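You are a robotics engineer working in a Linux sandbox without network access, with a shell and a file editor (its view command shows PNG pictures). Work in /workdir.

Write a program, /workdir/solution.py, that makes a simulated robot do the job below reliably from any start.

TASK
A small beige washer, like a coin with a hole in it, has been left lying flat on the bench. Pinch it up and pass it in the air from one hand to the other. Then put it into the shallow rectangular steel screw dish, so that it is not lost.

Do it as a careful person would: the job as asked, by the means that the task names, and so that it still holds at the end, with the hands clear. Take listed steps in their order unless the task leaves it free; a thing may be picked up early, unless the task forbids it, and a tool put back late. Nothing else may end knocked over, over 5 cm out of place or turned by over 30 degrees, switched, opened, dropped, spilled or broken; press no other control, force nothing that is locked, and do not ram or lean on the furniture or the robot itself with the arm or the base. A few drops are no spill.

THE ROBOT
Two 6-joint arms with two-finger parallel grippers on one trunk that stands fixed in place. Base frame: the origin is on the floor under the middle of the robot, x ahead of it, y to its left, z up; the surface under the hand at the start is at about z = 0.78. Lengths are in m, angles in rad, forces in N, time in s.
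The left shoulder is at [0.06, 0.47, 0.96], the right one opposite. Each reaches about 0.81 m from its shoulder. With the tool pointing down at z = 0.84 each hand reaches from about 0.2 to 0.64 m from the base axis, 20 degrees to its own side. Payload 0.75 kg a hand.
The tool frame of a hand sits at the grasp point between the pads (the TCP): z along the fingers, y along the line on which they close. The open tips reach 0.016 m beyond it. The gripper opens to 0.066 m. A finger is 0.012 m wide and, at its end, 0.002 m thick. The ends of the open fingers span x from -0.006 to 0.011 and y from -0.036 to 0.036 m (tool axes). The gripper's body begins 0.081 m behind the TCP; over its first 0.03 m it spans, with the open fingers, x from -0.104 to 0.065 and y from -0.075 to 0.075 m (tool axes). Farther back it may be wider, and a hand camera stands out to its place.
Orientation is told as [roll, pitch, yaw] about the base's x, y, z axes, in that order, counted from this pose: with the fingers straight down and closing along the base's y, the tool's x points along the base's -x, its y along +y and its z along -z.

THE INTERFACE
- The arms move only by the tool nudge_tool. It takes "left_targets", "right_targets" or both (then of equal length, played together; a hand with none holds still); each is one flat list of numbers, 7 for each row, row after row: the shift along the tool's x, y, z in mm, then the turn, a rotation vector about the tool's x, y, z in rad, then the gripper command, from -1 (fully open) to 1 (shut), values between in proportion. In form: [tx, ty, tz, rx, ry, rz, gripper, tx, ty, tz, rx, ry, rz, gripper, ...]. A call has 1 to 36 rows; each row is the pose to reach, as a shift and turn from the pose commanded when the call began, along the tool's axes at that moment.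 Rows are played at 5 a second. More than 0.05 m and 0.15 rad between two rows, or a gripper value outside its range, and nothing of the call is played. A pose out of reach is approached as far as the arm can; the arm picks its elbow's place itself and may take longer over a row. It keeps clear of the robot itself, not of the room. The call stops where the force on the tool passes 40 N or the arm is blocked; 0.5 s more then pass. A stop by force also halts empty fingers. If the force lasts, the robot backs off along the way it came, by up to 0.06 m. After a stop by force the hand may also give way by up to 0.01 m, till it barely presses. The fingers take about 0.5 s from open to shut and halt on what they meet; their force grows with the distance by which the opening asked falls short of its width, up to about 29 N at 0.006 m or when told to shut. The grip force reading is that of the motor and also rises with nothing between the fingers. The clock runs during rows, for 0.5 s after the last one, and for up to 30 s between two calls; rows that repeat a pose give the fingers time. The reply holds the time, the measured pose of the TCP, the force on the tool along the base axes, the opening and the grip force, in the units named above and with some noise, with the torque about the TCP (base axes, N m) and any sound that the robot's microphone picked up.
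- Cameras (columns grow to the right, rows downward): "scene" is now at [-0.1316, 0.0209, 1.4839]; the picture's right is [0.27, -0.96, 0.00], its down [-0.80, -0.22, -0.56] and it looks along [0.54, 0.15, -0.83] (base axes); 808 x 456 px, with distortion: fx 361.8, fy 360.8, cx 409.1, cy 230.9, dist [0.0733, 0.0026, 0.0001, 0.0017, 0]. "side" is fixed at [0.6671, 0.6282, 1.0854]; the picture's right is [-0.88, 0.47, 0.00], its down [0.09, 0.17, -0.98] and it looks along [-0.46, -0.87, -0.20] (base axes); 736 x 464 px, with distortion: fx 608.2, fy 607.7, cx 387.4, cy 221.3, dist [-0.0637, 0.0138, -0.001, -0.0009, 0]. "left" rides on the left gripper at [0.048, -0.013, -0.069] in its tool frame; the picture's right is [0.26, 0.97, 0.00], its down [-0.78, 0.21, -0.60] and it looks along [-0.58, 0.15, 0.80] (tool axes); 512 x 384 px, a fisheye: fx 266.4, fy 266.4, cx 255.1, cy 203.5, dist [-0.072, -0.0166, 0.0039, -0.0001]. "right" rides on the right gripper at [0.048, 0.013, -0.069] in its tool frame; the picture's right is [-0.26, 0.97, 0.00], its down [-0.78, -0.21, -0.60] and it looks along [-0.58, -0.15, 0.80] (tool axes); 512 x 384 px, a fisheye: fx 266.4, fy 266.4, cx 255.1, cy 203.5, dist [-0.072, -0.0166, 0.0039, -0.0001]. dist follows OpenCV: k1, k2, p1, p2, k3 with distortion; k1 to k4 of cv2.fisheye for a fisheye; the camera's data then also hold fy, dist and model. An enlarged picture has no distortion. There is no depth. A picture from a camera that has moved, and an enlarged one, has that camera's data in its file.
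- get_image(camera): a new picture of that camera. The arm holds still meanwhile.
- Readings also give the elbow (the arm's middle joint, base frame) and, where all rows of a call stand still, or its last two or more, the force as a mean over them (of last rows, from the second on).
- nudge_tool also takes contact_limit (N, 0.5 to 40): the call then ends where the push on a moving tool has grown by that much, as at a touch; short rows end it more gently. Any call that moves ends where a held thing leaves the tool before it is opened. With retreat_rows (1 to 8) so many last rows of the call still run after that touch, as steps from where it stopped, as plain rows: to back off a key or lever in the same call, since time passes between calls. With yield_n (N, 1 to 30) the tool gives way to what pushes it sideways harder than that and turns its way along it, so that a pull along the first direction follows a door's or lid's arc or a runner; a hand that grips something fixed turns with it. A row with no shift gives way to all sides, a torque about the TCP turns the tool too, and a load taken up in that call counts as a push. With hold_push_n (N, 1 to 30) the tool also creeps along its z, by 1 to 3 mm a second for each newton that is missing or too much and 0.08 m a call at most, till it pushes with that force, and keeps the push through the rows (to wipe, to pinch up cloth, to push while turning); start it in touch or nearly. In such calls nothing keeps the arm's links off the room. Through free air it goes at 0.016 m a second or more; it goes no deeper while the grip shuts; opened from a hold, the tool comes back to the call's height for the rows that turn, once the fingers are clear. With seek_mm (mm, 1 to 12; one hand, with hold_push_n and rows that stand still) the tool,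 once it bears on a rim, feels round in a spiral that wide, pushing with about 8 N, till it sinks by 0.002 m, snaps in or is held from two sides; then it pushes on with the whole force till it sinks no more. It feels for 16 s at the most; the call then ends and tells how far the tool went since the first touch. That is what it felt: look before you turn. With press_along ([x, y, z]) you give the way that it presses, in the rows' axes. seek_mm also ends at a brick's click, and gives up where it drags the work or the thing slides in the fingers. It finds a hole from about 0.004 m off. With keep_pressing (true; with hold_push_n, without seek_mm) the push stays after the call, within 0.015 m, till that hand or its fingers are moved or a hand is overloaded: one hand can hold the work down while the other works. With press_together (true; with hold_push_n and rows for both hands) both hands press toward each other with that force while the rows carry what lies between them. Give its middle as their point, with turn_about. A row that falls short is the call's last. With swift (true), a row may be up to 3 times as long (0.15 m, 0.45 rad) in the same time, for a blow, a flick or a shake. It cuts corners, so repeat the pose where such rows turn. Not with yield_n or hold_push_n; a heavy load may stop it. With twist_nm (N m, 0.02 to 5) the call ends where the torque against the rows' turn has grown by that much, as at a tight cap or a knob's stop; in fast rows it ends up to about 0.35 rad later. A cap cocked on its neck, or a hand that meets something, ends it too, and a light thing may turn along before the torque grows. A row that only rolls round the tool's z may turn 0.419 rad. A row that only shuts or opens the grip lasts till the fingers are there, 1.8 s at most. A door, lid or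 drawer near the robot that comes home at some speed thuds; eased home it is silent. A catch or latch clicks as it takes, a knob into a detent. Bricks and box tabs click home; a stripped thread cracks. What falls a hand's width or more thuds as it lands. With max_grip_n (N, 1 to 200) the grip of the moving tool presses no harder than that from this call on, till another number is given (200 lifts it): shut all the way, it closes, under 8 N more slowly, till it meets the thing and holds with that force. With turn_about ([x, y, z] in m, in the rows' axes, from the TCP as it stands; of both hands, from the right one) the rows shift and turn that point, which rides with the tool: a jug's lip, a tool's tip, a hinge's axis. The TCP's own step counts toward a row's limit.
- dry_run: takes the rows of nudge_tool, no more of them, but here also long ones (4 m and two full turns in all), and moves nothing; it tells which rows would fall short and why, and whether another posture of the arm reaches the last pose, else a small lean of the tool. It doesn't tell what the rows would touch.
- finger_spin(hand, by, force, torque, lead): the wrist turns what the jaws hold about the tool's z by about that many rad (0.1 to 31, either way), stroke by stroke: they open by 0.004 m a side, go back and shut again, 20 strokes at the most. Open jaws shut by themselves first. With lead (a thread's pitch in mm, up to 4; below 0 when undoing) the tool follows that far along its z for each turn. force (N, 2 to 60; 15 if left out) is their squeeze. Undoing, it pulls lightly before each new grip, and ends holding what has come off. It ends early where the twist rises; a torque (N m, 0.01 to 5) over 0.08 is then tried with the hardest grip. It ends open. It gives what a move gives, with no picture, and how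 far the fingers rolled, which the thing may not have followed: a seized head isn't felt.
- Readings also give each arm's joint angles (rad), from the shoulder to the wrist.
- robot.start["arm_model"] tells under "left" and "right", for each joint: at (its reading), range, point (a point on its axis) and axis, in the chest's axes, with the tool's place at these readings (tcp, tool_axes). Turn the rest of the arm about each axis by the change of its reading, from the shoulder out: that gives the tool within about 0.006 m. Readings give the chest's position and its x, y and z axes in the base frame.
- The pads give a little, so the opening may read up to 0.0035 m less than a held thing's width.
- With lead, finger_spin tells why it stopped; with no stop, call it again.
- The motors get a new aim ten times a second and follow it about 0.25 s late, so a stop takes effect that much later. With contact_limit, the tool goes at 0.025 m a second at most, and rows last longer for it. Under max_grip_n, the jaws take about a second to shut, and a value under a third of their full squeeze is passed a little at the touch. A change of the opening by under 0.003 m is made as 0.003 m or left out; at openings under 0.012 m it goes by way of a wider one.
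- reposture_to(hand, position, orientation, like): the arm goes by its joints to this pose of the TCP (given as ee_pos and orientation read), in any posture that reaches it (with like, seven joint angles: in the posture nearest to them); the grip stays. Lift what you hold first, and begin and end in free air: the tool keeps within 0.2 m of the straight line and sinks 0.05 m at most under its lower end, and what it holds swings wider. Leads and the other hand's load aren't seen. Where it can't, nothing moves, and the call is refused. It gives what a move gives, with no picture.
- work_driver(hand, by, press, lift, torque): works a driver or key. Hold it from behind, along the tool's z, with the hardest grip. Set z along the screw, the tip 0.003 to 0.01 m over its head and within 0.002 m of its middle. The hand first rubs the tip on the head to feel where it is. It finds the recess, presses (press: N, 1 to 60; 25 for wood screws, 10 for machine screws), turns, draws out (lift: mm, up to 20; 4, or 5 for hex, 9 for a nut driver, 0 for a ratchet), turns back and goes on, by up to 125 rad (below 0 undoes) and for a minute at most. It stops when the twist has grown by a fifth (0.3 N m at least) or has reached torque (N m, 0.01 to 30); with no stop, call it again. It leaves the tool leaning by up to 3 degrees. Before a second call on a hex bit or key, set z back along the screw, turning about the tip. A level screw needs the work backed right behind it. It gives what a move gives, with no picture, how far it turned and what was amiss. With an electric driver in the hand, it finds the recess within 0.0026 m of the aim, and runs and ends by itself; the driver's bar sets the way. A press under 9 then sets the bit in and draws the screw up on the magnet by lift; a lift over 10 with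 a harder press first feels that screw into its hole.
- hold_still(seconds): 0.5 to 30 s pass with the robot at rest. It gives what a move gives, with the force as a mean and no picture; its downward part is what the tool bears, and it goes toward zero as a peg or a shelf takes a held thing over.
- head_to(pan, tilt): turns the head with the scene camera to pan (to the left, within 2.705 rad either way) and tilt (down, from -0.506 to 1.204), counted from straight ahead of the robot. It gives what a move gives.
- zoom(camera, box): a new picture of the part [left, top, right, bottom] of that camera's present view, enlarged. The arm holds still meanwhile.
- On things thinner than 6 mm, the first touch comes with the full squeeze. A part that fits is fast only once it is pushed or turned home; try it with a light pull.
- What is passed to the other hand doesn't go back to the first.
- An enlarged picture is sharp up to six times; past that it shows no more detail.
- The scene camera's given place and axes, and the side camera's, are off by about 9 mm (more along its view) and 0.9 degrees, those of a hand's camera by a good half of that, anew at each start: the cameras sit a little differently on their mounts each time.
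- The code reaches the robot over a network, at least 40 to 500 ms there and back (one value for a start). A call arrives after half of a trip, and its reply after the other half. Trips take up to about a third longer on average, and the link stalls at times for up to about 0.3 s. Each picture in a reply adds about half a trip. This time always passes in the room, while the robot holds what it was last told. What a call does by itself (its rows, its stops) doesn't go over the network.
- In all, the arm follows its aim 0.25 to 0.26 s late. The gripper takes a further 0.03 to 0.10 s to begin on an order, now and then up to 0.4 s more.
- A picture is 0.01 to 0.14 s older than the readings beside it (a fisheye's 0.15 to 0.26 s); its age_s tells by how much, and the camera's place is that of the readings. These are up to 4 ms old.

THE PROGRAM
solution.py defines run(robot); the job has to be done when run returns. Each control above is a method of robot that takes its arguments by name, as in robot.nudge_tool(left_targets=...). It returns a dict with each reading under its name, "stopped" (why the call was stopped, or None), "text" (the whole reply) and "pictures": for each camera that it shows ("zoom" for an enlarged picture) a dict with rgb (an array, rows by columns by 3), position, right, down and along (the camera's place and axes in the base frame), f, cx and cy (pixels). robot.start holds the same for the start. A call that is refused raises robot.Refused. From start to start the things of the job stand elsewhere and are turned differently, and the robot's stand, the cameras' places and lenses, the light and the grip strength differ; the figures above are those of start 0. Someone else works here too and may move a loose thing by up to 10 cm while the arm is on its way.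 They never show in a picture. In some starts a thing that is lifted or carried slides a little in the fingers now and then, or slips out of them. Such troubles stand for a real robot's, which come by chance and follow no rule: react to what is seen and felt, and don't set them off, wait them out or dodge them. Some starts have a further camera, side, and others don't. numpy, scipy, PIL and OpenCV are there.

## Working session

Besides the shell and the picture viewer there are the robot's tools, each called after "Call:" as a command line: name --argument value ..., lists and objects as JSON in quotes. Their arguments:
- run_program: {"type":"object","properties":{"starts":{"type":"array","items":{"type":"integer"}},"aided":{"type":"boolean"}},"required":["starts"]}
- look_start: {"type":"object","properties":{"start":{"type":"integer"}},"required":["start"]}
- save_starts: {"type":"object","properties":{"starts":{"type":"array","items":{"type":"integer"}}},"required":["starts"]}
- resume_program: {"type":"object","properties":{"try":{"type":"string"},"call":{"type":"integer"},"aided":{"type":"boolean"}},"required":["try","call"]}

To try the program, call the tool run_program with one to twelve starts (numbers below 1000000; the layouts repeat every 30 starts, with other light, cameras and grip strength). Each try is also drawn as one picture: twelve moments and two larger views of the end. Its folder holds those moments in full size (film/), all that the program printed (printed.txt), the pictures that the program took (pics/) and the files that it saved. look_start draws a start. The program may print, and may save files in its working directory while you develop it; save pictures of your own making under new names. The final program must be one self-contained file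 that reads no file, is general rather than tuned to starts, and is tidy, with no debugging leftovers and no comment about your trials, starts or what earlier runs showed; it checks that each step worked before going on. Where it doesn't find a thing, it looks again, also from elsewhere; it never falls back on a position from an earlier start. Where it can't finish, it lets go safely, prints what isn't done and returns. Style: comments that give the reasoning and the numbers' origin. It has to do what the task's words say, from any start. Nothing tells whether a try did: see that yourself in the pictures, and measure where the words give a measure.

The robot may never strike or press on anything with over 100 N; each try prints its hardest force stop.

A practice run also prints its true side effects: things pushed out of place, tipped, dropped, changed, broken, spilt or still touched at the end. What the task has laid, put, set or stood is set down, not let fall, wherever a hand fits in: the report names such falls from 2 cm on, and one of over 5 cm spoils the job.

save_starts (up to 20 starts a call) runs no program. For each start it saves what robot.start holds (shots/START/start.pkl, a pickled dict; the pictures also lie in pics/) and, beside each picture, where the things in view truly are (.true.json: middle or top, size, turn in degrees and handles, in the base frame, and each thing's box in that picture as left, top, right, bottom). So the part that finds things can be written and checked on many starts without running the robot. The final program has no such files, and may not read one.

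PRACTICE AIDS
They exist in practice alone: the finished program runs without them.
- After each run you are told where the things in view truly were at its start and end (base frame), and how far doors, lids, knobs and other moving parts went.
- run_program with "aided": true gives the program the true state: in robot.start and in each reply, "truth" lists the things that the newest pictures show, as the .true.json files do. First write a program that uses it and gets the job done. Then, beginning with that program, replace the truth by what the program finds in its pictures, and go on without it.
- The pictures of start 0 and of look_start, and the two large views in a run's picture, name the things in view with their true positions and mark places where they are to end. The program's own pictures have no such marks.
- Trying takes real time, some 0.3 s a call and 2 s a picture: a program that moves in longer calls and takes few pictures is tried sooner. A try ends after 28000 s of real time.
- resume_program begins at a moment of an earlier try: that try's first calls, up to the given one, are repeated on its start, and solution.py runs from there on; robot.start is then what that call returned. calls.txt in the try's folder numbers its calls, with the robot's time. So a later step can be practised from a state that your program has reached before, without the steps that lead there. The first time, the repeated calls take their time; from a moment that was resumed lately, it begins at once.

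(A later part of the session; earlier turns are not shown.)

```bash
cd /workdir; cat src/10_base.py src/40_dish.py
```

```text
from contextlib import suppress
from itertools import chain, product

import cv2
import numpy as np
from scipy import ndimage
from scipy.optimize import least_squares
from scipy.signal import fftconvolve
from scipy.spatial.distance import cdist
from scipy.spatial.transform import Rotation

DEBUG = {}  #dbg
MM = 1e-3
UP = np.array([0.0, 0.0, 1.0])
SIDE = {"left": 1.0, "right": -1.0}

# ---- The robot (task sheet; finger outline measured in enlarged pictures) ----
BENCH_Z = 0.78
FULL_OPENING = 66 * MM
FINGERS_DOWN = np.diag([-1.0, 1.0, -1.0])   # the tool's axes at roll = pitch = yaw = 0
TIP = np.array([2.5, 0.0, 16.0]) * MM       # midway between the fingers' ends, tool axes
TIP_HALF_WIDTH = 5.0 * MM                   # a finger ends in a flat edge 10 mm long ...
TIP_THICKNESS = 1.6 * MM                    # ... and this thick

# ---- The things (measured in enlarged pictures) ----
WASHER_RADIUS = 9.0 * MM
WASHER_THICKNESS = 3.0 * MM
HOLE_RADIUS = 2.88 * MM
# The edges round its rim, each as mean radius and depth behind the face that is looked at.
# One face is chamfered and shows the hole; the other looks like a plain disc.
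HOLED_FACE = np.array([[8.23, 0.0], [8.885, 0.65]]) * MM
PLAIN_FACE = np.array([[8.885, 0.0], [8.885, 2.35]]) * MM
DISH_SIZE = np.array([100.0, 70.0]) * MM    # over the rim
DISH_CORNER = 11 * MM
DISH_HEIGHT = 14 * MM
DISH_FLOOR = 3 * MM                         # of the floor above the bench

# The part of the bench that either hand can reach.
SEARCH_MIDDLE = np.array([0.45, 0.0, BENCH_Z])
SEARCH_HALF_SIZE = np.array([0.24, 0.34])

FIRST_LOOK = 110 * MM       # clear of things even if the head's estimate is 35 mm out
STAND_OFF = 70 * MM         # the same for the hands, each of which may be 25 mm out
PICKING_OPENING = 31 * MM   # 6.5 mm to spare on either side
TAKING_OPENING = 40 * MM    # passes outside the giving fingers, wherever they are
TAKING_DEPTH = 7.5 * MM     # of the washer's near face behind the taking fingertips


class Setback(Exception):
    """A step didn't work; the text tells why."""


# --------------------------------------------------------------------------
# Geometry and cameras
# --------------------------------------------------------------------------

def unit(v):
    v = np.asarray(v, float)
    return v / np.linalg.norm(v, axis=-1, keepdims=True)


def turn(rotvec):
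    return cv2.Rodrigues(np.asarray(rotvec, float))[0]


def rotvec_of(R):
    return Rotation.from_matrix(R).as_rotvec()


def turn_between(a, b):
    """The smallest rotation that takes direction a to direction b."""
    axis = np.cross(a, b)
    sine = np.linalg.norm(axis)
    return turn(axis / max(sine, 1e-12) * np.arctan2(sine, a @ b))


def frame(z, x):
    """Axes (as columns) with this z, and with x as near to the given one as can be."""
    z = unit(z)
    x = unit(x - z * (z @ x))
    return np.column_stack([x, np.cross(z, x), z])


def heading(angle):
    angle = np.asarray(angle, float)
    return np.stack([np.cos(angle), np.sin(angle), np.zeros_like(angle)], -1)


class View:
    """A picture with its camera, placed in whichever frame the caller works in."""

    def __init__(self, picture, position=None, axes=None):
        self.picture = picture
        self.rgb = np.asarray(picture["rgb"], np.float32)
        self.size = np.array(self.rgb.shape[1::-1])
        self.focal = np.array([picture["f"], picture.get("fy", picture["f"])])
        self.centre = np.array([picture["cx"], picture["cy"]])
        if position is None:
            position = picture["position"]
            axes = frame(picture["along"], np.asarray(picture["right"], float))
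        self.position, self.axes = np.asarray(position, float), axes

    def placed(self, position, axes):
        return View(self.picture, position, axes)

    def project(self, points):
        """Pixels of points, with OpenCV's lens models where the picture has distortion."""
        seen = (points - self.position) @ self.axes
        xy = seen[..., :2] / np.maximum(seen[..., 2:], 1e-4)
        k = self.picture.get("dist")
        if k is not None:
            r2 = np.sum(xy ** 2, -1, keepdims=True) + 1e-12
            if self.picture.get("model") == "fisheye":
                angle = np.arctan(np.sqrt(r2))
                xy = xy * angle / np.sqrt(r2) * np.polyval([*k[::-1], 1.0], angle ** 2)
            else:   # the tangential terms are under half a pixel
                xy = xy * np.polyval([k[4], k[1], k[0], 1.0], r2)
        return xy * self.focal + self.centre

    def shows(self, pixels, margin=1):
        return np.all((pixels >= margin) & (pixels < self.size - 1 - margin), -1)

    def smoothed(self, sigma):
        return cv2.GaussianBlur(self.rgb, (0, 0), sigma)


def sample(image, pixels):
    """The image's values at pixels of any shape."""
    at = [pixels[..., 1], pixels[..., 0]]
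    if image.ndim == 2:
        return ndimage.map_coordinates(image, at, order=1, mode="nearest")
    return np.stack([sample(image[..., c], pixels) for c in range(image.shape[2])], -1)


class Plan:
    """A view redrawn square-on to a plane, so that things there have their true size and shape."""

    def __init__(self, view, middle, axes, half_size, pitch):
        self.axes, self.pitch = axes, pitch
        half = np.round(np.broadcast_to(half_size, 2) / pitch).astype(int)
        self.origin = middle - axes[:, :2] @ half * pitch
        columns, rows = np.meshgrid(np.arange(2 * half[0] + 1), np.arange(2 * half[1] + 1))
        pixels = view.project(self.point(np.stack([columns, rows], -1))).astype(np.float32)
        self.valid = view.shows(pixels)
        # Smooth as much as the redrawing shrinks, so that grain averages out.
        shrink = pitch * view.focal[0] / np.linalg.norm(middle - view.position)
        self.rgb = cv2.remap(view.smoothed(max(0.4, 0.4 * shrink)), pixels, None,
                             cv2.INTER_LINEAR, borderMode=cv2.BORDER_REPLICATE)
        self.grey = self.rgb.mean(-1)

    def against_bench(self):
        """Brightness, and lack of green, as logarithms of their ratios to the bench's.

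        The bench is greenish and fills most of a view. Lack of green is about 0.02 on the
        washer and 0.05 on steel, and shadows and the camera's colour cast hardly change it.
        """
        log = np.log(self.rgb + 10)
        lit = self.valid & (self.grey >= np.median(self.grey[self.valid]))
        channels = log.mean(-1), log @ np.float32([0.5, -1, 0.5])
        return [channel - np.median(channel[lit]) for channel in channels]

    def point(self, cells):
        return self.origin + np.asarray(cells) * self.pitch @ self.axes[:, :2].T

    def cell(self, points):
        return (points - self.origin) @ self.axes[:, :2] / self.pitch


def peaks(score, spacing, count):
    """Cells (column, row) of the highest local maxima, best first."""
    rows, columns = np.nonzero((score == ndimage.maximum_filter(score, spacing)) & (score > 0))
    best = np.argsort(-score[rows, columns])[:count]
    return np.column_stack([columns[best], rows[best]])


def peak_position(values, index):
    """Where each row's peak at index lies between the samples, by a parabola."""
    index = np.clip(index, 1, values.shape[1] - 2)
    before, at, after = (values[np.arange(len(index)), index + i] for i in (-1, 0, 1))
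    return index + np.clip(0.5 * (before - after) / np.minimum(before - 2 * at + after, -1e-9), -1, 1)


# --------------------------------------------------------------------------
# Seeing the dish and what else stands on the bench
# --------------------------------------------------------------------------

class Dish:
    """Where the dish stands: the middle of its rim, and the heading of its long side."""

    def __init__(self, middle, angle, match=0.0):
        self.middle, self.angle, self.match = middle, angle, match
        self.floor = middle + (DISH_FLOOR - DISH_HEIGHT) * UP

    def outside(self, points):
        """How far points lie outside the rim's outline, seen from above."""
        along = (points - self.middle) @ frame(UP, heading(self.angle))
        beyond = np.abs(along[..., :2]) - (DISH_SIZE / 2 - DISH_CORNER)
        return np.linalg.norm(np.maximum(beyond, 0), axis=-1) + np.minimum(beyond.max(-1), 0) - DISH_CORNER


def match_dish(view, middles, radius, angles):
    """The Dish that matches best at one of these headings, level with one of the middles and near it.

    Its match is the share of its outline that has steel inside and bench outside: 0.6 to 0.9
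    in full view, and about 0.45 with the fingers in it.
    """
    pitch, corner = 1.5 * MM, 69 * MM
    planes = []
    for middle in middles:
        plan = Plan(view, middle, np.eye(3), radius + corner, pitch)
        brightness, tint = plan.against_bench()
        # What is as dark as the fingers, or out of view, counts neither as steel nor as bench.
        planes.append((plan, (np.clip(tint / 0.03, 0, 1) - 0.5) * np.clip(2 * brightness + 2.4, 0, 1) * plan.valid))
    cells = round(corner / pitch)
    offsets = np.arange(-cells, cells + 1) * pitch
    grid = np.stack(np.meshgrid(offsets, offsets, [0.0]), -1)[:, :, 0]
    found = []
    for angle in angles:
        across = (Dish(np.zeros(3), angle).outside(grid) - 0.7 * MM) / (3 * MM)   # blur widens it a little
        step = -across * np.exp(-across ** 2 / 2)
        inside, outside = np.maximum(step, 0), np.maximum(-step, 0)
        for plan, steel in planes:
            match = fftconvolve(steel, inside / inside.sum() - outside / outside.sum(), "valid")
            row, column = np.unravel_index(match.argmax(), match.shape)
            found.append(Dish(plan.point([column + cells, row + cells]), angle, match[row, column]))
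    return max(found, key=lambda dish: dish.match)


def find_dish(view, middle, radius, height_doubt=0.0):
    """The best match at any heading. Its size in the picture tells its height, where that's in doubt."""
    def rises(most, step):
        return np.arange(-most, most + 1e-6, step)[:, None]

    rough = match_dish(view, middle + rises(height_doubt, 12 * MM) * UP, radius, np.radians(np.arange(0, 180, 6)))
    sight = rough.middle - view.position
    return match_dish(view, rough.middle + rises(height_doubt / 3, 2 * MM) * sight / sight[2], 6 * MM,
                      rough.angle + np.radians(np.arange(-4, 5)))


class Obstacles:
    """What stands on the bench, as the head sees it: low things, and tall ones."""

    LOW, TALL = 16 * MM, 180 * MM   # batteries, leads, pliers and the dish; the fume fan

    def __init__(self, view, dish=None, washer=None):
        self.plan = plan = Plan(view, SEARCH_MIDDLE, np.eye(3), SEARCH_HALF_SIZE, 2 * MM)
        log = np.log(plan.rgb + 10)
        log -= np.median(log[plan.valid], 0)
        brightness = log.mean(-1)
        tint = log - brightness[..., None]
        # Shadows and stains stay within these bounds, and the yellow tape lies flat.
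        thing = (np.abs(brightness) > 0.6) | (np.linalg.norm(tint, axis=-1) > 0.13)
        thing &= ~((tint[..., 2] < -0.12) & (np.abs(tint[..., 0] - tint[..., 1]) < -0.7 * tint[..., 2]))
        # The dark strip before the bench's front edge lies below the top.
        front = int(np.median(ndimage.binary_opening(~thing & plan.valid, iterations=3).argmax(1)))
        thing[:, :front + 4] = False
        thing &= plan.valid
        points = plan.point(np.moveaxis(np.indices(thing.shape)[::-1], 0, -1))
        rim = np.zeros_like(thing)
        if washer is not None:
            thing &= np.linalg.norm((points - washer)[..., :2], axis=-1) > WASHER_RADIUS + 1.5 * MM
        if dish is not None:
            thing &= dish.outside(points) > 12 * MM
            rim = np.abs(dish.outside(points) + 2 * MM) < 2 * MM
        # One picture tells no height, so whatever is over 4 cm across counts as tall.
        tall = ndimage.binary_opening(ndimage.binary_closing(thing, iterations=2), np.ones((20, 20)))
        self.masks = thing | rim, tall  #dbg
        self.distances = [ndimage.distance_transform_edt(~mask) * plan.pitch if mask.any() else np.ones(mask.shape)
                          for mask in (thing | rim, tall)]

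    def gaps(self, points):
        """Each point's distance from the low things and from the tall ones."""
        cells, height = self.plan.cell(points), points[..., 2] - BENCH_Z
        return [np.hypot(sample(distance, cells), np.maximum(height - top, 0))
                for distance, top in zip(self.distances, (self.LOW, self.TALL))]
```

```bash
cd /workdir; cat src/70_job.py
```

```text
# --------------------------------------------------------------------------
# The job
# --------------------------------------------------------------------------

class Job:
    """Each step checks its result and raises Setback if it's wrong; `run` then goes on from what is so."""

    ATTEMPTS = 10

    def __init__(self, robot):
        self.robot = robot
        readings = dict(robot.start)
        left, right = self.hands = [Hand(robot, readings, name) for name in SIDE]
        left.partner, right.partner = right, left
        self.obstacles = self.dish = None
        self.washer = None    # where it lies: the middle of its underside
        self.holed = True     # whether the face toward the hand that picks or holds it shows the hole
        self.held = None      # in the holding hand's tool frame: that face's middle and normal
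        self.taker = None     # the hand that it has been passed to
        self.laid = False     # whether that hand has let go of it on the dish's floor
        self.misses = []      # failed tries to pick or lay it: the place and the hand's yaw
        self.meetings = []    # where the hands have tried to meet since it was picked up

    def holder(self):
        return next((hand for hand in self.hands if hand.holds_washer()), None)

    def travel(self, hand, goal, pace=25 * MM):
        travel(hand, goal, self.obstacles, pace)

    def park(self, hand):
        """Takes a hand up and aside, out of the head's view and the other hand's way."""
        goal = hand.posture(np.array([0.25, 0.3 * SIDE[hand.name], 1.1]), FINGERS_DOWN)
        if self.obstacles is None:   # nothing is known yet, so it rises first
            hand.move(hand.within_limits(lifted(hand.joints(), 0.2)), goal, pace=40 * MM)
        elif np.abs(goal - hand.joints()).max() > 0.1:
            self.travel(hand, goal, pace=40 * MM)

    def calibrate(self, hand):
        """Measures a hand camera's mount, over different parts of the bench till that works."""
        for x, y in ((0.35, 0.06), (0.33, -0.02), (0.29, 0.12), (0.39, 0.12)):
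            if hand.mount is None:
                self.travel(hand, hand.posture(np.array([x, y * SIDE[hand.name], 0.99]), FINGERS_DOWN), 40 * MM)
                hand.measure_mount()
        if hand.mount is None:
            raise Setback(f"the {hand.name} camera doesn't make out its fingertips")

    # ---- Finding things ----

    def head_view(self):
        """The part of the bench that's in reach, enlarged: about 1 mm a pixel."""
        self.robot.head_to(pan=0.0, tilt=0.95)
        whole = View(self.robot.get_image(camera="scene")["pictures"]["scene"])
        corners = np.array([[1, 1, 0], [1, -1, 0], [-0.8, 0.9, 0], [-0.8, -0.9, 0]]) * np.r_[SEARCH_HALF_SIZE, 0]
        return View(zoom(self.robot, "scene", whole, SEARCH_MIDDLE + corners))

    def hand_views(self):
        """Views of the bench from the hands, which see behind what hides a thing from the head."""
        for hand in self.hands:
            for x, y in ((0.44, 0.03), (0.5, 0.2), (0.3, 0.16)):
                spot = np.array([x, y * SIDE[hand.name], BENCH_Z + 30 * MM])
                reach = choose_reach(hand, spot, self.obstacles)[1]
                with suppress(Setback):
                    self.calibrate(hand)
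                    self.travel(hand, reach and reach.posture(hand, spot, FIRST_LOOK), 40 * MM)
                    yield hand.look()
            self.park(hand)

    def failed_yaws(self, place):
        return [yaw for spot, yaw in self.misses if np.linalg.norm((spot - place)[:2]) < 15 * MM]

    def survey(self):
        """Finds the dish, the washer and the obstacles, with empty hands."""
        for hand in self.hands:
            self.park(hand)
        overview = self.head_view()
        case('survey')  #dbg
        self.obstacles = Obstacles(overview)
        dishes, washers = [], []
        for view in chain([overview], self.hand_views()):
            dishes.append(find_dish(view, SEARCH_MIDDLE + DISH_HEIGHT * UP, 0.26))
            # Stains and loops of lead score up to 0.65. A place counts less for each miss there.
            washers += [(score * 0.85 ** len(self.failed_yaws(place)), place, holed)
                        for score, place, holed in washer_candidates(view)]
            self.dish = max(dishes, key=lambda dish: dish.match)
            score, self.washer, self.holed = max(washers, key=lambda washer: washer[0], default=(0, None, True))
            dbg('survey', sorted(washers, key=lambda w: -w[0])[:3], self.dish.match, self.dish.middle * 1e3, np.degrees(self.dish.angle))  #dbg
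            if self.dish.match > 0.55 and score > 0.75:
                break
        self.obstacles = Obstacles(overview, self.dish, self.washer)
        if self.dish.match < 0.45 or score < 0.5:
            raise Setback(f"the {'washer' if score < 0.5 else 'dish'} isn't to be seen")

    def sight_washer(self, hand, doubt):
        """Measures the lying washer from a hand. Its face is level, which shows the hand's true tilt."""
        found = hand.measure_washer(self.washer + WASHER_THICKNESS * UP, UP, doubt, self.holed)
        if found is None:
            raise Setback("the washer is no longer where it was")
        position, axes = hand.pose()
        righting = turn_between(found[1], UP)
        skew = hand.skew @ axes.T @ righting @ axes
        if np.linalg.norm(rotvec_of(skew)) > np.radians(12):   # twice what the readings may be off by
            raise Setback("the washer doesn't lie flat")
        hand.skew = skew
        self.washer = position + righting @ (found[0] - position) - WASHER_THICKNESS * UP

    def sight_dish(self, hand):
        """Finds the dish from a hand that is high enough to see all of it."""
        view = hand.look()
        case('dish', view.position, view.axes, self.dish.middle, self.dish.angle)  #dbg
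        dish = find_dish(view, np.r_[self.dish.middle[:2], BENCH_Z + DISH_HEIGHT], 0.14, 24 * MM)
        dbg('dish', dish.match, dish.middle * 1e3, np.degrees(dish.angle))  #dbg
        in_place = np.linalg.norm((dish.middle - self.dish.middle)[:2]) < 35 * MM
        if dish.match < (0.33 if in_place else 0.45):   # other things match up to 0.3, parts of it 0.4
            self.relocate_dish(hand)
            raise Setback("the hand didn't see the dish where it was")
        self.dish = dish
        if not in_place:
            raise Setback("the dish has been moved")

    def confirm_dish(self, hand):
        """Makes sure, from lower down, that no one has moved the dish since it was sighted."""
        view = hand.look()
        case('dish2', view.position, view.axes, self.dish.middle, self.dish.angle)  #dbg
        same = match_dish(view, [self.dish.middle], 9 * MM, self.dish.angle + np.radians(np.arange(-6, 7, 2)))
        best = find_dish(view, self.dish.middle, 0.12)
        dbg('dish2', same.match, (same.middle - self.dish.middle) * 1e3, best.match, (best.middle - self.dish.middle) * 1e3)  #dbg
        if same.match < max(0.25, 0.85 * best.match):
            raise Setback("the dish has been moved")
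        self.dish = same

    def relocate_dish(self, hand):
        """Finds the dish with the head again, once this hand is out of its view."""
        self.park(hand)
        dish = find_dish(self.head_view(), SEARCH_MIDDLE + DISH_HEIGHT * UP, 0.26)
        if dish.match > 0.5:
            self.dish = dish

    # ---- Picking up ----

    def choose_picker(self):
        """The hand that picks, and how. Before the pass, the other one should have the easier way to the dish."""
        failed = self.failed_yaws(self.washer)
        if self.taker:
            cost, reach = choose_reach(self.taker, self.washer, self.obstacles, failed)
            if cost < 3 * TOUCHING:
                return self.taker, reach
        choices = []
        for hand in self.hands:
            cost, reach = choose_reach(hand, self.washer, self.obstacles, failed)
            choices.append((cost + 0.25 * choose_reach(hand.partner, self.dish.floor, self.obstacles)[0], hand, reach))
        dbg('plans', [(c, h.name, r and np.degrees([r.yaw, r.lean])) for c, h, r in choices])  #dbg
        cost, hand, reach = min(choices, key=lambda choice: choice[0])
        if cost > 4 * TOUCHING:
            raise Setback("no hand can get at the washer")
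        return hand, reach

    def pick_up(self):
        seen_at, yaw = self.washer, np.nan
        try:
            hand, reach = self.choose_picker()
            yaw = reach.yaw
            self.calibrate(hand.partner)
            self.park(hand.partner)
            self.calibrate(hand)
            self.approach(hand, reach)
            self.land(hand, reach)
            self.pinch(hand)
        except Setback:
            self.misses.append((seen_at, yaw))
            raise

    def approach(self, hand, reach):
        """Comes down in three stages, each from a closer look, to about 20 mm above the washer."""
        hand.skew = np.eye(3)
        hand.set_opening(PICKING_OPENING)
        self.travel(hand, reach.posture(hand, self.washer, FIRST_LOOK))
        self.sight_washer(hand, 45 * MM)
        hand.move(reach.posture(hand, self.washer, 55 * MM))
        self.sight_washer(hand, 10 * MM)
        hand.move(lifted(reach.posture(hand, self.washer), 0.035))
        self.sight_washer(hand, 8 * MM)

    def land(self, hand, reach):
        """Sets the fingertips on the bench on either side of the washer."""
        for _ in range(5):
            # The last stretch is the shoulder's alone; the wrist makes up for what that would miss.
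            for _ in range(4):
                landing = hand.steered(reach.foot, self.washer, [SHOULDER, ROLL, PITCH])
                off = [joint for joint in (ROLL, PITCH) if abs(landing - hand.joints())[joint] > 0.004]
                if not off:
                    break
                hand.trim(landing, off)
            # Aiming 6 mm below the bench presses the tips on it with a few newtons.
            hand.move(lifted(landing, -0.011), joints=[SHOULDER], pace=6 * MM, touching=True)
            self.sight_washer(hand, 5 * MM)
            position, axes = hand.pose()
            miss = (self.washer - position - axes @ reach.foot) @ frame(UP, axes[:, 0])
            dbg('landed miss', miss * 1e3, 'roll', np.degrees(axes[2, 1]), 'z', self.washer[2], 'lean', np.degrees(reach.lean))  #dbg
            # Within these bounds both pads meet the rim at its widest, over half of its thickness.
            if np.all(np.abs(miss) < [reach.slack, 3.5 * MM, 1.8 * MM]):
                return
            hand.lift(0.03)
            self.sight_washer(hand, 6 * MM)
        raise Setback("the fingertips didn't come down beside the washer")

    def pinch(self, hand):
        position, axes = hand.pose()
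        # The fingers centre it between them.
        self.held = (self.washer + WASHER_THICKNESS * UP - position) @ axes * [1, 0, 1], UP @ axes
        self.laid, self.meetings = False, []
        hand.shut()
        if not hand.holds_washer():
            hand.set_opening(PICKING_OPENING)
            raise Setback("the fingers shut on nothing, or on more than the washer")
        hand.lift(0.1)
        dbg('lifted', hand.opening)  #dbg
        self.check_hold(hand)

    def check_hold(self, hand):
        """Makes sure that the washer is in the fingers, and measures where, in case it slid."""
        if not hand.holds_washer():
            raise Setback(f"the washer isn't in the {hand.name} hand")
        self.held = hand.measure_held(*self.held, self.holed) or self.held

    # ---- Passing ----

    def pass_over(self, giver, taker):
        posture, axes, meeting = choose_meeting(giver, taker, *self.held, self.obstacles, self.meetings)
        self.meetings.append(meeting)
        self.park(taker)
        way = righting(giver, posture, self.obstacles)[::-1]
        self.travel(giver, way[0])
        giver.move(*way)
        self.check_hold(giver)
        position, giver_axes = giver.pose()
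        normal = -giver_axes @ self.held[1]
        face = position + giver_axes @ self.held[0] + WASHER_THICKNESS * normal
        taker.skew = np.eye(3)
        taker.set_opening(TAKING_OPENING)
        face, normal = self.sight_offer(taker, face, normal, axes)
        try:
            held = self.take(taker, *self.line_up(taker, face, normal))
        except Setback:
            self.withdraw(taker)
            raise
        self.taker, self.held, self.holed = taker, held, not self.holed
        self.withdraw(giver)
        taker.move(*righting(taker, taker.joints(), self.obstacles))
        self.check_hold(taker)

    def sight_offer(self, taker, face, normal, axes):
        """Finds the washer's free face from the stand-off; a finger may hide it, so from several places."""
        for aside in ([15, 0, 0], [35, 0, 0], [15, 25, 0], [15, -25, 0], [-10, 0, 0]):
            self.travel(taker, taker.posture(face - axes @ (TIP + np.array(aside) * MM + [0, 0, STAND_OFF]), axes))
            found = taker.measure_washer(face, normal, 50 * MM, not self.holed)
            if found:
                return found
        raise Setback("the taking hand doesn't see the washer")

    def line_up(self, taker, face, normal):
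        """Brings the open fingers round the offered washer. Returns where that is."""
        def sight(doubt):
            found = taker.measure_washer(face, normal, doubt, not self.holed)
            if found is None:
                raise Setback("the taking hand has lost sight of the washer")
            return found

        for back in (50 * MM, 28 * MM, 12 * MM, -TAKING_DEPTH):
            axes = frame(-normal, taker.pose()[1][:, 0])
            taker.move(taker.posture(face - axes @ (TIP + [0, 0, back]), axes), pace=12 * MM)
            face, normal = sight(0.2 * back + 7 * MM)
        # For the last millimetres the waist sets the depth and the wrist the rest.
        point, joints = TIP - [0, 0, TAKING_DEPTH], [WAIST, ROLL, PITCH]
        levers = taker.forward(taker.joints(), point)[2][:3].T
        for _ in range(7):
            position, axes = taker.pose()
            miss = (face - position) @ axes - point
            dbg('meeting miss', miss * 1e3)  #dbg
            # The soft joints give by this much without a strain on the grip.
            if np.all(np.abs(miss) < np.array([1.4, 1.8, 2.2]) * MM):
                return face, normal
            if np.linalg.norm(miss) > 10 * MM:   # a finger would soon touch the washer
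                break
            goal = taker.steered(point, face, joints)
            off = np.abs(goal - taker.joints()) * np.linalg.norm(levers, axis=1) > 0.8 * MM
            taker.trim(goal, np.nonzero(off)[0], np.copysign(1, levers @ axes[:, 2]))   # run-ups from outside
            face, normal = sight(5 * MM)
        raise Setback("the hands didn't line up")

    def take(self, taker, face, normal):
        """Shuts the taking hand and checks its hold. Returns where the washer is in its tool frame."""
        position, axes = taker.pose()
        held = (face - position) @ axes * [1, 0, 1], normal @ axes
        with suppress(Setback):   # what counts is whether it has the washer afterwards
            taker.shut()
        dbg('taken', taker.opening, taker.partner.opening)  #dbg
        if not taker.holds_washer():
            raise Setback("the taking hand didn't get hold of the washer")
        held = taker.measure_held(*held, not self.holed) or held
        # The pads have to cover the rim's whole thickness, or the other hand keeps it.
        aside, _, depth = TIP - held[0]
        if taker.partner.holds_washer() and (depth < WASHER_THICKNESS + MM or abs(aside) > TIP_HALF_WIDTH - MM):
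            raise Setback("the taking hand has the washer too near to its fingers' edge")
        return held

    def withdraw(self, hand):
        """Opens a hand at the meeting, draws it back along its fingers and parks it."""
        position, axes = hand.pose()
        joints = [WAIST, SHOULDER, ELBOW]
        goal = hand.steered(TIP, position + axes @ (TIP - [0, 0, STAND_OFF]), joints)
        for _ in range(2):   # a stop, as when the washer slips, mustn't leave the fingers interlocked
            with suppress(Setback):
                hand.set_opening(TAKING_OPENING)
                hand.move(goal, joints=joints, pace=12 * MM)
                break
        self.park(hand)

    # ---- Putting down ----

    def put_down(self, hand):
        reach = choose_reach(hand, self.dish.floor, self.obstacles, self.failed_yaws(self.dish.floor))[1]
        if reach is None:
            raise Setback("the dish is out of reach")
        self.misses.append((self.dish.floor, reach.yaw))
        self.travel(hand, reach.posture(hand, self.dish.floor, FIRST_LOOK))
        self.sight_dish(hand)
        self.check_hold(hand)
        # 0.05 rad up, the fingertips are about 15 mm above the rim.
        hand.move(reach.posture(hand, self.dish.floor, 60 * MM), lifted(reach.posture(hand, self.dish.floor), 0.05))
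        self.confirm_dish(hand)
        self.touch_down(hand)
        self.confirm_dish(hand)
        position, axes = hand.pose()
        foot = position + axes @ reach.foot
        dbg('down at', (foot - self.dish.floor) * 1e3, self.dish.outside(foot) * 1e3)  #dbg
        if self.dish.outside(foot) > -18 * MM or not hand.holds_washer():
            raise Setback("the washer didn't come down well inside the dish")
        hand.set_opening(26 * MM)   # just clear of the washer, and of the rim
        self.laid = True
        hand.lift(0.1)
        self.confirm_dish(hand)
        found = hand.measure_washer(foot + WASHER_THICKNESS * UP, UP, 20 * MM, self.holed)
        dbg('in dish', found and ((found[0] - self.dish.floor) * 1e3, self.dish.outside(found[0]) * 1e3))  #dbg
        if found is None or not self.in_dish(found[0]):
            raise Setback("the washer isn't seen in the dish")

    def in_dish(self, washer):
        return self.dish.outside(washer) < -WASHER_RADIUS

    def touch_down(self, hand):
        """Lowers the fingertips in steps of about 8 mm till something bears them."""
        goal = hand.joints()
        for _ in range(14):
            goal = lifted(goal, -0.014)
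            hand.move(goal, joints=[SHOULDER], pace=6 * MM, touching=True)
            if goal[SHOULDER] - hand.joints()[SHOULDER] > 0.016:   # more than friction explains
                return
        raise Setback("the fingertips met nothing on their way down")

    def put_back(self, hand):
        """Sets the washer down on a clear part of the bench, as near to the robot's middle as there is one."""
        spots = np.array([[x, y, BENCH_Z] for x, y in product(np.arange(0.3, 0.45, 0.02), np.arange(-0.1, 0.11, 0.02))])
        spot = spots[np.argmax(np.minimum(self.obstacles.gaps(spots)[0], self.dish.outside(spots)) - 0.2 * np.abs(spots[:, 1]))]
        reach = choose_reach(hand, spot, self.obstacles)[1]
        self.park(hand.partner)
        self.travel(hand, reach and reach.posture(hand, spot, 60 * MM))
        self.touch_down(hand)
        hand.set_opening(PICKING_OPENING)

    # ---- The whole ----

    def attempt(self):
        """Does what is left of the job."""
        for hand in self.hands:
            if not hand.aim_known:
                hand.retake_aim()
        if self.holder() is None:
            self.survey()
            if self.laid and self.in_dish(self.washer):
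                return
            self.pick_up()
        holder = self.holder()
        if holder is not self.taker:
            if len(self.meetings) >= 3:
                self.put_back(holder)
                raise Setback("the washer was put back, to be gripped anew")
            self.pass_over(holder, holder.partner)
        self.park(self.taker.partner)
        self.put_down(self.taker)
        self.park(self.taker)

    def give_up(self):
        """Sets the washer down, if it's held, and takes the hands clear."""
        with suppress(Setback):
            if self.holder():
                self.put_back(self.holder())
        for hand in self.hands:
            with suppress(Setback):
                self.park(hand)

    def run(self):
        for _ in range(self.ATTEMPTS):
            try:
                self.attempt()
            except (Setback, self.robot.Refused) as setback:
                print(f"Setback: {setback}.")
                dbg('SETBACK', setback)  #dbg
            else:
                print("Done: the washer was passed from hand to hand and lies in the dish.")
                return
        self.give_up()
        print("Not done: the washer", "was passed, but isn't known to lie in the dish." if self.taker
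              else "wasn't passed from hand to hand.")


def run(robot):
    Job(robot).run()
```

```bash
cd /workdir; cat src/50_hand.py src/60_plan.py
```

```text
# --------------------------------------------------------------------------
# One arm with its fingers and camera
# --------------------------------------------------------------------------

WAIST, SHOULDER, ELBOW, ROLL, PITCH, SPIN = range(6)


def lifted(q, angle):
    """A posture raised from the shoulder: about 6 mm for each 0.01 rad, and always within reach."""
    return None if q is None else q - angle * np.eye(6)[SHOULDER]


def zoom(robot, camera, view, points):
    """An enlarged picture of the part of a view that holds these points."""
    pixels = view.project(np.asarray(points))
    box = np.clip(np.r_[pixels.min(0), pixels.max(0)], 0, np.tile(view.size, 2)).astype(int)
    if min(box[2:] - box[:2]) < 16:
        raise Setback("what was to be looked at is out of the camera's view")
    return robot.zoom(camera=camera, box=box.tolist())["pictures"]["zoom"]


def square_about(view, point, half_size):
    """Corners of a square round a point, facing the camera."""
    corners = np.array([[1, 1, 0], [1, -1, 0], [-1, 1, 0], [-1, -1, 0]]) * half_size
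    return point + corners @ frame(point - view.position, view.axes[:, 0]).T


class Hand:
    """Moves one arm joint by joint, since that is where its friction sits."""

    TURNING = [0, 1, 3, 4, 5, 6]   # of the seven angles read, the third is fixed
    # Where each joint comes to rest, less its aim, after turning down and after turning up
    # (rad, measured). The shoulder's 45 mrad are 25 mm at the tool.
    LAG = np.array([[3, 33, 11, 6, 7, 4], [-3, -12, -4, -6, -7, -4]]) * 1e-3

    def __init__(self, robot, readings, name):
        self.robot, self.readings, self.name = robot, readings, name
        model = robot.start["arm_model"][name]
        chest = np.array(robot.start["chest axes"]).T
        origin = np.array(robot.start["chest position"])
        self.zero = np.array(model["at"])[self.TURNING]
        self.limits = np.array(model["range"])[self.TURNING].T
        self.pivots = np.array(model["point"])[self.TURNING] @ chest.T + origin
        self.hinges = unit(np.array(model["axis"])[self.TURNING] @ chest.T)
        tool = chest @ np.array(model["tool_axes"]).T
        self.tcp, self.tool = chest @ model["tcp"] + origin, frame(tool[:, 2], tool[:, 0])
        self.wrist = (self.pivots[PITCH] - self.tcp) @ self.tool
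        self.body = body_points(name)
        self.aim = self.zero.copy()
        self.partner = None
        self.aim_known = True
        self.lag = self.LAG.copy()
        self.grip = -1.0
        self.skew = np.eye(3)   # the tool's true axes in those that are read
        self.mount = None       # the camera's place and axes in the tool frame, once measured

    # ---- Kinematics ----

    def forward(self, q, point=(0, 0, 0)):
        """A point of the tool, the tool's axes and their Jacobian, and the joints' places."""
        R, shift, hinges, pivots = np.eye(3), np.zeros(3), [], []
        for hinge, pivot, angle in zip(self.hinges, self.pivots, q - self.zero):
            hinges.append(R @ hinge)
            pivots.append(R @ pivot + shift)
            R = R @ turn(hinge * angle)
            shift = pivots[-1] - R @ pivot
        axes = R @ self.tool
        place = R @ self.tcp + shift + axes @ point
        return place, axes, np.vstack([np.cross(hinges, place - pivots).T, np.transpose(hinges)]), pivots

    def solve(self, position, axes, q):
        """Joint angles near q at which the tool is read in this pose; None if there are none."""
        wrist = position + axes @ self.wrist
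        for _ in range(60):
            place, now, jacobian, _ = self.forward(q, self.wrist)
            error = np.r_[wrist - place, rotvec_of(axes @ now.T)]
            if np.abs(error).max() < 1e-6:
                return q
            q = q + np.clip(np.linalg.solve(jacobian.T @ jacobian + 1e-6 * np.eye(6), jacobian.T @ error), -0.4, 0.4)
        return None

    def posture(self, position, axes):
        """Joint angles for a true tool pose; None if out of reach.

        The wrist always bends the same way, so no move passes through its straight position,
        where the robot would choose the joint angles differently.
        """
        q = self.solve(position, axes @ self.skew.T, self.zero)
        if q is None:
            return None
        if np.sin(q[PITCH]) < 0:
            q = q * [1, 1, 1, 1, -1, 1] + np.array([0, 0, 0, 1, 0, 1]) * np.pi
        q = (q + np.pi) % (2 * np.pi) - np.pi
        return q if self.leeway(q) > 0.05 and q[PITCH] > 0.2 else None

    def leeway(self, q):
        return min(np.min(q - self.limits[0]), np.min(self.limits[1] - q))

    def within_limits(self, q):
        return np.clip(q, self.limits[0] + 0.04, self.limits[1] - 0.04)

    def stretch(self, position, axes):
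        """The wrist's distance from the shoulder; the straight arm spans 0.606 m."""
        return np.linalg.norm(position + axes @ self.wrist - self.pivots[SHOULDER], axis=-1)

    # ---- Readings ----

    @property
    def opening(self):
        return self.readings[self.name + "_opening"]

    def tip_height(self):
        return self.forward(self.joints(), TIP)[0][2] - BENCH_Z

    def read_pose(self):
        orientation = Rotation.from_euler("xyz", self.readings[self.name + "_orientation"])
        return np.array(self.readings[self.name + "_ee_pos"]), orientation.as_matrix() @ FINGERS_DOWN

    def pose(self):
        position, axes = self.read_pose()
        return position, axes @ self.skew

    def joints(self):
        """The joint angles; they are read in steps of 1.5 mrad, so the TCP's reading refines them."""
        q = np.array(self.readings[self.name + "_joint angles"])[self.TURNING]
        place, _, jacobian, _ = self.forward(q)
        return q + np.linalg.pinv(jacobian[:3], 0.02) @ (self.read_pose()[0] - place)

    # ---- Moving ----

    def play(self, corners, pace=25 * MM, pause=1):
        """Takes the joints' aim along straight stretches through these corners."""
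        aims = [self.aim]
        for corner in corners:
            start = aims[-1]
            motion = np.abs([self.forward(q)[2] @ (corner - start) for q in (start, (start + corner) / 2, corner)])
            # A row may be 50 mm and 0.15 rad long.
            steps = int(max(np.linalg.norm(motion[:, :3], axis=1).max() / pace,
                            np.linalg.norm(motion[:, 3:], axis=1).max() / 0.12)) + 1
            aims += list(np.linspace(start, corner, steps + 1)[1:])
        aims = aims[1:] + aims[-1:] * pause
        for first in range(0, len(aims), 36):
            position, axes = self.forward(self.aim)[:2]
            rows = [np.r_[(p - position) @ axes / MM, rotvec_of(axes.T @ R), self.grip]
                    for p, R, _, _ in map(self.forward, aims[first:first + 36])]
            reply = self.robot.nudge_tool(**{self.name + "_targets": np.ravel(rows).tolist()})
            self.readings.update(reply)
            self.aim = aims[first + len(rows) - 1]
            if reply["stopped"] or np.abs(self.joints() - self.aim).max() > 0.15:
                dbg('STOP', reply['stopped'], self.joints() - self.aim)  #dbg
                # At a stop the robot drops the aims of both arms for what it measures.
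                for hand in (self, self.partner) if reply["stopped"] else (self,):
                    hand.aim, hand.aim_known = hand.joints(), False
                raise Setback(f"the {self.name} arm didn't finish its move ({reply['stopped'] or 'it fell short'})")
            if "out of reach" in reply["text"]:
                # A tool that bears on something and is turned over 0.05 rad off its aim counts as
                # out of reach: the robot keeps the aim's position and takes over the measured axes.
                aim = self.solve(self.forward(self.aim)[0], self.read_pose()[1], self.aim)
                dbg('SHORT', reply['text'][reply['text'].find('out of reach'):][:170], aim - self.aim)  #dbg
                self.aim = self.joints() if aim is None else aim

    def retake_aim(self):
        """Rows count from the last aim. Where that is in doubt, a move to a given pose sets it anew."""
        aim = self.within_limits(lifted(self.joints(), 0.06))
        position, axes = self.forward(aim)[:2]
        orientation = Rotation.from_matrix(axes @ FINGERS_DOWN).as_euler("xyz")
        with suppress(self.robot.Refused):
            self.readings.update(self.robot.reposture_to(
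                hand=self.name, position=position.tolist(), orientation=orientation.tolist(),
                like=np.insert(aim, 2, 0.0).tolist()))
            self.aim, self.aim_known = aim, True
        dbg('retake', self.name, self.aim_known, (self.joints() - aim) * 1e3)  #dbg

    def move(self, *postures, joints=range(6), pace=25 * MM, touching=False):
        """Takes joints through these postures, aiming past each by their lag. The others keep their aim."""
        at, corners = self.joints(), [self.aim]
        for goal in postures:
            if goal is None:
                raise Setback(f"the {self.name} arm can't reach where it has to go")
            moving = np.isin(range(6), joints) & (np.abs(goal - at) > 0.002)
            way = (goal > at).astype(int), range(6)
            # The slack is taken up first, so that all joints set off together.
            corners += [np.where(moving, q - self.lag[way], corners[-1]) for q in (at, goal)]
            slid, at = moving & (np.abs(goal - at) > 0.012), np.where(moving, goal, at)
        self.play(corners[1:], pace)
        if not touching:   # the lag changes with the posture; a joint that slid tells its present one
            seen = np.clip(self.joints() - self.aim, self.LAG[way] - 0.015, self.LAG[way] + 0.015)
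            self.lag[way] += 0.7 * slid * (seen - self.lag[way])
        dbg('  move', self.name, 'err mrad', (self.joints() - goal) * 1e3 * moving, 'tip', (self.forward(self.joints(), TIP)[0] - self.forward(goal, TIP)[0]) * 1e3, 'F', self.readings[self.name + '_wrist_force'])  #dbg

    def trim(self, goal, joints, senses=1.0):
        """A small correction. A joint at rest sticks and then jumps by 10 mrad, so it takes a run-up."""
        self.move(goal - 0.022 * senses, goal, joints=joints)

    def lift(self, angle):
        self.move(self.within_limits(lifted(self.joints(), angle)), joints=[SHOULDER], pace=12 * MM)

    def steered(self, point, target, joints):
        """The posture in which a tool point is at the target, by turning three joints only."""
        q = self.joints()
        for _ in range(3):
            place, _, jacobian, _ = self.forward(q, self.skew @ point)
            q[joints] += np.clip(np.linalg.solve(jacobian[:3, joints], target - place), -0.2, 0.2)
        return self.within_limits(q)

    def set_opening(self, width):
        self.grip = 1 - 2 * width / FULL_OPENING
        self.play([], pause=3)

    def shut(self):
        """Shuts in steps, as the first pad to touch would knock the washer over at full speed."""
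        for width in (28, 22, 18, 0):
            self.set_opening(width * MM)

    def holds_washer(self):
        """Shut on the washer alone, the opening reads its width less the pads' give of up to 3.5 mm."""
        return self.grip == 1 and 0 < 2 * WASHER_RADIUS - self.opening < 4 * MM

    # ---- Looking ----

    def measure_mount(self):
        """Finds the camera's true place from the fingertips, twice over. They need a light background."""
        nominal = camera_mount(self.name)
        whole, mounts = View(self.robot.start["pictures"][self.name], *nominal), []
        for opening in (TAKING_OPENING, PICKING_OPENING):
            self.set_opening(opening)
            picture = zoom(self.robot, self.name, whole, square_about(whole, TIP, opening / 2 + 25 * MM))
            mounts.append(locate_camera(View(picture, *nominal), self.opening))
            dbg(' mount', self.name, mounts[-1] and ((mounts[-1][0] - nominal[0]) @ nominal[1] * 1e3, (TIP - mounts[-1][0]) @ mounts[-1][1] * 1e3))  #dbg
            if mounts[-1] is None:
                return
        tips = [(TIP - place) @ axes for place, axes in mounts]
        if np.linalg.norm(tips[0] - tips[1]) < 2 * MM:
            self.mount = mounts[1][0] + mounts[1][1] @ (tips[1] - tips[0]) / 2, mounts[1][1]

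    def camera(self):
        """The camera's place and axes in the base frame, such that it sees the fingertips truly."""
        (position, axes), (place, facing) = self.pose(), self.mount
        return position + axes @ place, axes @ facing

    def look(self):
        return View(self.robot.get_image(camera=self.name)["pictures"][self.name], *self.camera())

    def look_closely(self, point, half_size):
        whole = View(self.robot.start["pictures"][self.name], *self.camera())
        return View(zoom(self.robot, self.name, whole, square_about(whole, point, half_size)), *self.camera())

    def measure_washer(self, centre, normal, doubt, holed):
        """Centre and normal of the washer's face, if it is within `doubt` of where it's expected."""
        view = self.look_closely(centre, WASHER_RADIUS + 3 * MM + doubt)
        case('washer', view.position, view.axes, centre, [normal], doubt, holed)  #dbg
        found = find_washer(view, centre, [normal], doubt, holed)
        dbg('   seen', found and ((found[0] - self.pose()[0]) @ self.pose()[1] * 1e3, np.degrees(found[1] @ self.pose()[1]), (found[0] - centre) * 1e3), DEBUG.get('n'))  #dbg
        return found

    def measure_held(self, centre, normal, holed):
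        """The same in the tool frame, for a washer in the fingers; it may have tipped between the pads."""
        position, axes = self.pose()
        view = self.look_closely(position + axes @ centre, WASHER_RADIUS + 10 * MM).placed(*self.mount)
        normals = [turn([0, tipped, 0]) @ normal for tipped in np.radians([0, 14, -14, 28, -28, 42, -42])]
        case('washer', view.position, view.axes, centre, normals, 6 * MM, holed)  #dbg
        found = find_washer(view, centre, normals, 6 * MM, holed)
        dbg('   held', found and ((found[0] - TIP) * 1e3, np.degrees(found[1]), (found[0] - centre) * 1e3), DEBUG.get('n'))  #dbg
        return found

# --------------------------------------------------------------------------
# Choosing postures and ways
# --------------------------------------------------------------------------

TOUCHING = 10.0   # the scale of the costs below


def finger_points(opening):
    """Points on the corners of the fingers, which widen by 18 degrees and thicken by 25."""
    return np.array([TIP + [sx * min(TIP_HALF_WIDTH + 0.33 * back, 25 * MM), sy * (opening / 2 + out), -back]
                     for back in np.array([0, 7, 14, 25, 40, 60, 80]) * MM
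                     for out in (0, min(TIP_THICKNESS + 0.45 * back, 25 * MM))
                     for sx in (-1, 0, 1) for sy in (-1, 1)])


def body_points(name):
    """Points on the rest of the hand: its camera, its rails, the bracket opposite and the wrist."""
    boxes = [((0, 65), (0, -28 * SIDE[name]), (-100, -55)), ((-30, 30), (-75, 75), (-125, -81)),
             ((-104, 0), (-30, 30), (-140, -81)), ((-35, 35), (-35, 35), (-235, -125))]
    return np.concatenate([np.stack(np.meshgrid(*(np.linspace(*span, 4) for span in box)), -1).reshape(-1, 3)
                           for box in boxes]) * MM


def shortfall(value, wanted, scale):
    return (max(wanted - value, 0.0) / scale) ** 2


def hand_points(hand, q, opening):
    """The points of a hand's fingers and of its body, and its forearm's middle line, in a posture."""
    position, axes, _, pivots = hand.forward(q)
    fingers, body = (position + points @ (axes @ hand.skew).T for points in (finger_points(opening), hand.body))
    return fingers, body, np.linspace(pivots[ELBOW], pivots[PITCH], 10)


def crowding(hand, q, opening, obstacles):
    """A cost for how near the arm comes to things; 0 with room to spare, about TOUCHING at a touch.

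    The fingertips are steered by sight and need little room. The rest of the arm is
    up to 20 mm from where it is read, and the forearm is 60 mm thick.
    """
    fingers, body, forearm = hand_points(hand, q, opening)
    (fingers_low, fingers_tall), (body_low, body_tall), (_, forearm_tall) = (
        [gap.min() for gap in obstacles.gaps(points)] for points in (fingers, body, forearm))
    return (shortfall(fingers_low, 9 * MM, 3 * MM)
            + shortfall(min(body_low, body[:, 2].min() - BENCH_Z), 28 * MM, 8 * MM)
            + shortfall(min(fingers_tall, body_tall, forearm_tall - 30 * MM), 45 * MM, 13 * MM))


class Reach:
    """A way to hold the hand down at the bench: turned by yaw, leaning about the closing line."""

    def __init__(self, yaw, lean):
        self.yaw, self.lean = yaw, lean
        self.axes = turn(yaw * UP) @ FINGERS_DOWN @ turn([0, lean, 0])
        # A leaning finger stands on a corner. Counted inward from that, its pad comes within
        # 1.2 mm of the bench, and so covers half of the washer's rim, between these bounds.
        slopes = np.tan([np.radians(72) - abs(lean), max(abs(lean), 0.01)])
        bounds = np.minimum(1.2 * MM / slopes, 2 * TIP_HALF_WIDTH) * [-1, 1]
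        self.slack = min(np.ptp(bounds) / 2 - 0.3 * MM, 2.2 * MM)
        # The point of the tool that is to stand on the bench, under the washer's middle.
        side = -1.0 if lean > 0 else 1.0
        self.foot = TIP + [side * TIP_HALF_WIDTH, 0, 0] - side * bounds.mean() * turn([0, -lean, 0])[:, 0]

    def position(self, spot, back=0.0):
        """The TCP's place with the foot on the spot, or drawn back from it along the fingers.

        Drawn back, it also leaves the spot a little to the camera's side, clear of the fingers.
        """
        return spot - self.axes @ (self.foot + [0.15 * back, 0, back])

    def posture(self, hand, spot, back=0.0):
        return hand.posture(self.position(spot, back), self.axes)


def choose_reach(hand, spot, obstacles, failed=()):
    """The easiest Reach to a spot on the bench, and its cost. It avoids the yaws that have failed."""
    best = (np.inf, None)
    leans = sorted(np.radians(np.arange(-40, 31, 5)), key=abs)
    for lean, yaw in product(leans, np.radians(np.arange(0, 360, 15))):
        reach = Reach(yaw, lean)
        # With the camera's side down it sees the washer square-on, and tells its tilt less well.
        cost = (lean / np.radians(12 if lean > 0 else 18)) ** 2 + 2 * sum(np.cos(yaw - other) > 0.9 for other in failed)
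        # Near full stretch the arm is at its softest, and there is no room to correct.
        stretch = max(hand.stretch(reach.position(spot, back), reach.axes) for back in (0, FIRST_LOOK))
        cost += shortfall(-stretch, -0.55, 0.017)
        if cost >= best[0] or stretch > 0.6:
            continue
        postures = [reach.posture(hand, spot, back) for back in (0, FIRST_LOOK)]
        if any(q is None for q in postures):
            continue
        for q in postures:
            cost += crowding(hand, q, PICKING_OPENING, obstacles) + shortfall(hand.leeway(q), 0.4, 0.2)
        # Whatever else lay between the fingertips would be pinched along with the washer.
        between = spot + np.linspace(-0.5, 0.5, 11)[:, None] * PICKING_OPENING * reach.axes[:, 1]
        cost += shortfall(obstacles.gaps(between)[0].min(), 6 * MM, 0.9 * MM) + 0.05 * postures[0][SPIN] ** 2
        if cost < best[0]:
            best = (cost, reach)
    return best


def risk(hand, q, obstacles):
    """The crowding of an arm on its way, where the other hand and the bench count too."""
    own, other = hand_points(hand, q, hand.opening), hand_points(hand.partner, hand.partner.joints(), FULL_OPENING)
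    return (crowding(hand, q, hand.opening, obstacles) + shortfall(own[0][:, 2].min(), BENCH_Z + 50 * MM, 15 * MM)
            + shortfall(cdist(np.concatenate(own), np.concatenate(other)).min(), 60 * MM, 18 * MM))


def travel(hand, goal, obstacles, pace=25 * MM):
    """Moves to a posture, lifted from the shoulder on the way by as little as keeps it clear."""
    if goal is None:
        raise Setback(f"the {hand.name} arm can't reach where it has to go")
    if hand.tip_height() < 50 * MM:
        hand.lift(0.12)
    start, ways = hand.joints(), []
    for lift in (0.0, 0.1, 0.2, 0.35, 0.5):
        corners = [start, hand.within_limits(lifted(start, lift)), hand.within_limits(lifted(goal, lift)), goal]
        path = np.concatenate([np.linspace(a, b, int(np.abs(b - a).max() / 0.08) + 2) for a, b in zip(corners, corners[1:])])
        ways.append((max(risk(hand, q, obstacles) for q in path) + lift, corners[1:] if lift else [goal]))
    cost, way = min(ways, key=lambda way: way[0])
    dbg('  travel', hand.name, [round(w[0], 1) for w in ways], 'ends', risk(hand, start, obstacles), risk(hand, goal, obstacles), goal)  #dbg
    if cost > risk(hand, start, obstacles) + 0.7 * TOUCHING:
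        raise Setback(f"there is no clear way for the {hand.name} arm")
    hand.move(*way, pace=pace)


def righting(hand, q, obstacles):
    """Postures that turn a hand about its fingertips, from q toward pointing down, as far as there is room.

    The washer is carried that way, since one that falls flat stays put and one that falls on edge rolls off.
    """
    place, axes = hand.forward(q, TIP)[:2]
    step, way = turn(rotvec_of(turn_between(axes[:, 2], -UP)) / 6), [q]
    for _ in range(6):
        axes = step @ axes
        q = hand.solve(place - axes @ TIP, axes, q)
        if (q is None or hand.leeway(q) < 0.1 or q[PITCH] < 0.3 or hand.stretch(place - axes @ TIP, axes) > 0.59
                or risk(hand, q, obstacles) > 0.3 * TOUCHING):
            break
        way.append(q)
    dbg('  righting', hand.name, len(way), way[-1])  #dbg
    return way


def choose_meeting(giver, taker, held, normal, obstacles, failed):
    """Where the hands meet: the giver's posture there, the taker's axes, and a name for the choice.

    They meet tip to tip along the washer's axis, their closing lines at right angles, so
    that each has two free sides of the rim. `held` and `normal` tell where the washer
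    is in the giver's tool frame. Lower is better, in case it slips.
    """
    toward_taker = np.array([0, -SIDE[giver.name], 0])
    best = (np.inf,)
    for height, x, y, roll in product((0.16, 0.19, 0.23, 0.27), (0.28, 0.33, 0.38), np.arange(-0.16, 0.17, 0.04), (-1, 1)):
        place = np.array([x, y, BENCH_Z + height])
        # Both cameras look from above, one from either side.
        giver_axes = frame(toward_taker, UP + [roll, 0, 0]) @ frame(-normal, np.eye(3)[0]).T
        taker_axes = frame(-toward_taker, UP - [roll, 0, 0])
        postures = [(hand, hand.posture(place - axes @ (point + [0, 0, back]), axes))
                    for hand, axes, point in ((giver, giver_axes, held), (taker, taker_axes, TIP))
                    for back in (0, STAND_OFF)]
        if any(q is None for _, q in postures):
            continue
        # The wrists need room to turn, and must be bent for their roll to move the fingertips.
        cost = 8 * height + sum(crowding(hand, q, TAKING_OPENING, obstacles) + shortfall(hand.leeway(q), 0.6, 0.2)
                                + shortfall(q[PITCH], 0.7, 0.2) for hand, q in postures)
        cost += sum(roll == other_roll and abs(y - other_y) < 0.1 for other_roll, other_y in failed)
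        if cost < best[0]:
            best = (cost, postures[0][1], taker_axes, (roll, y))
            DEBUG['meeting'] = (cost, height, x, y, roll)  #dbg
    dbg('   meeting', DEBUG.get('meeting'))  #dbg
    if best[0] > 1.5 * TOUCHING:
        raise Setback("there is no free place for the hands to meet")
    return best[1:]
```

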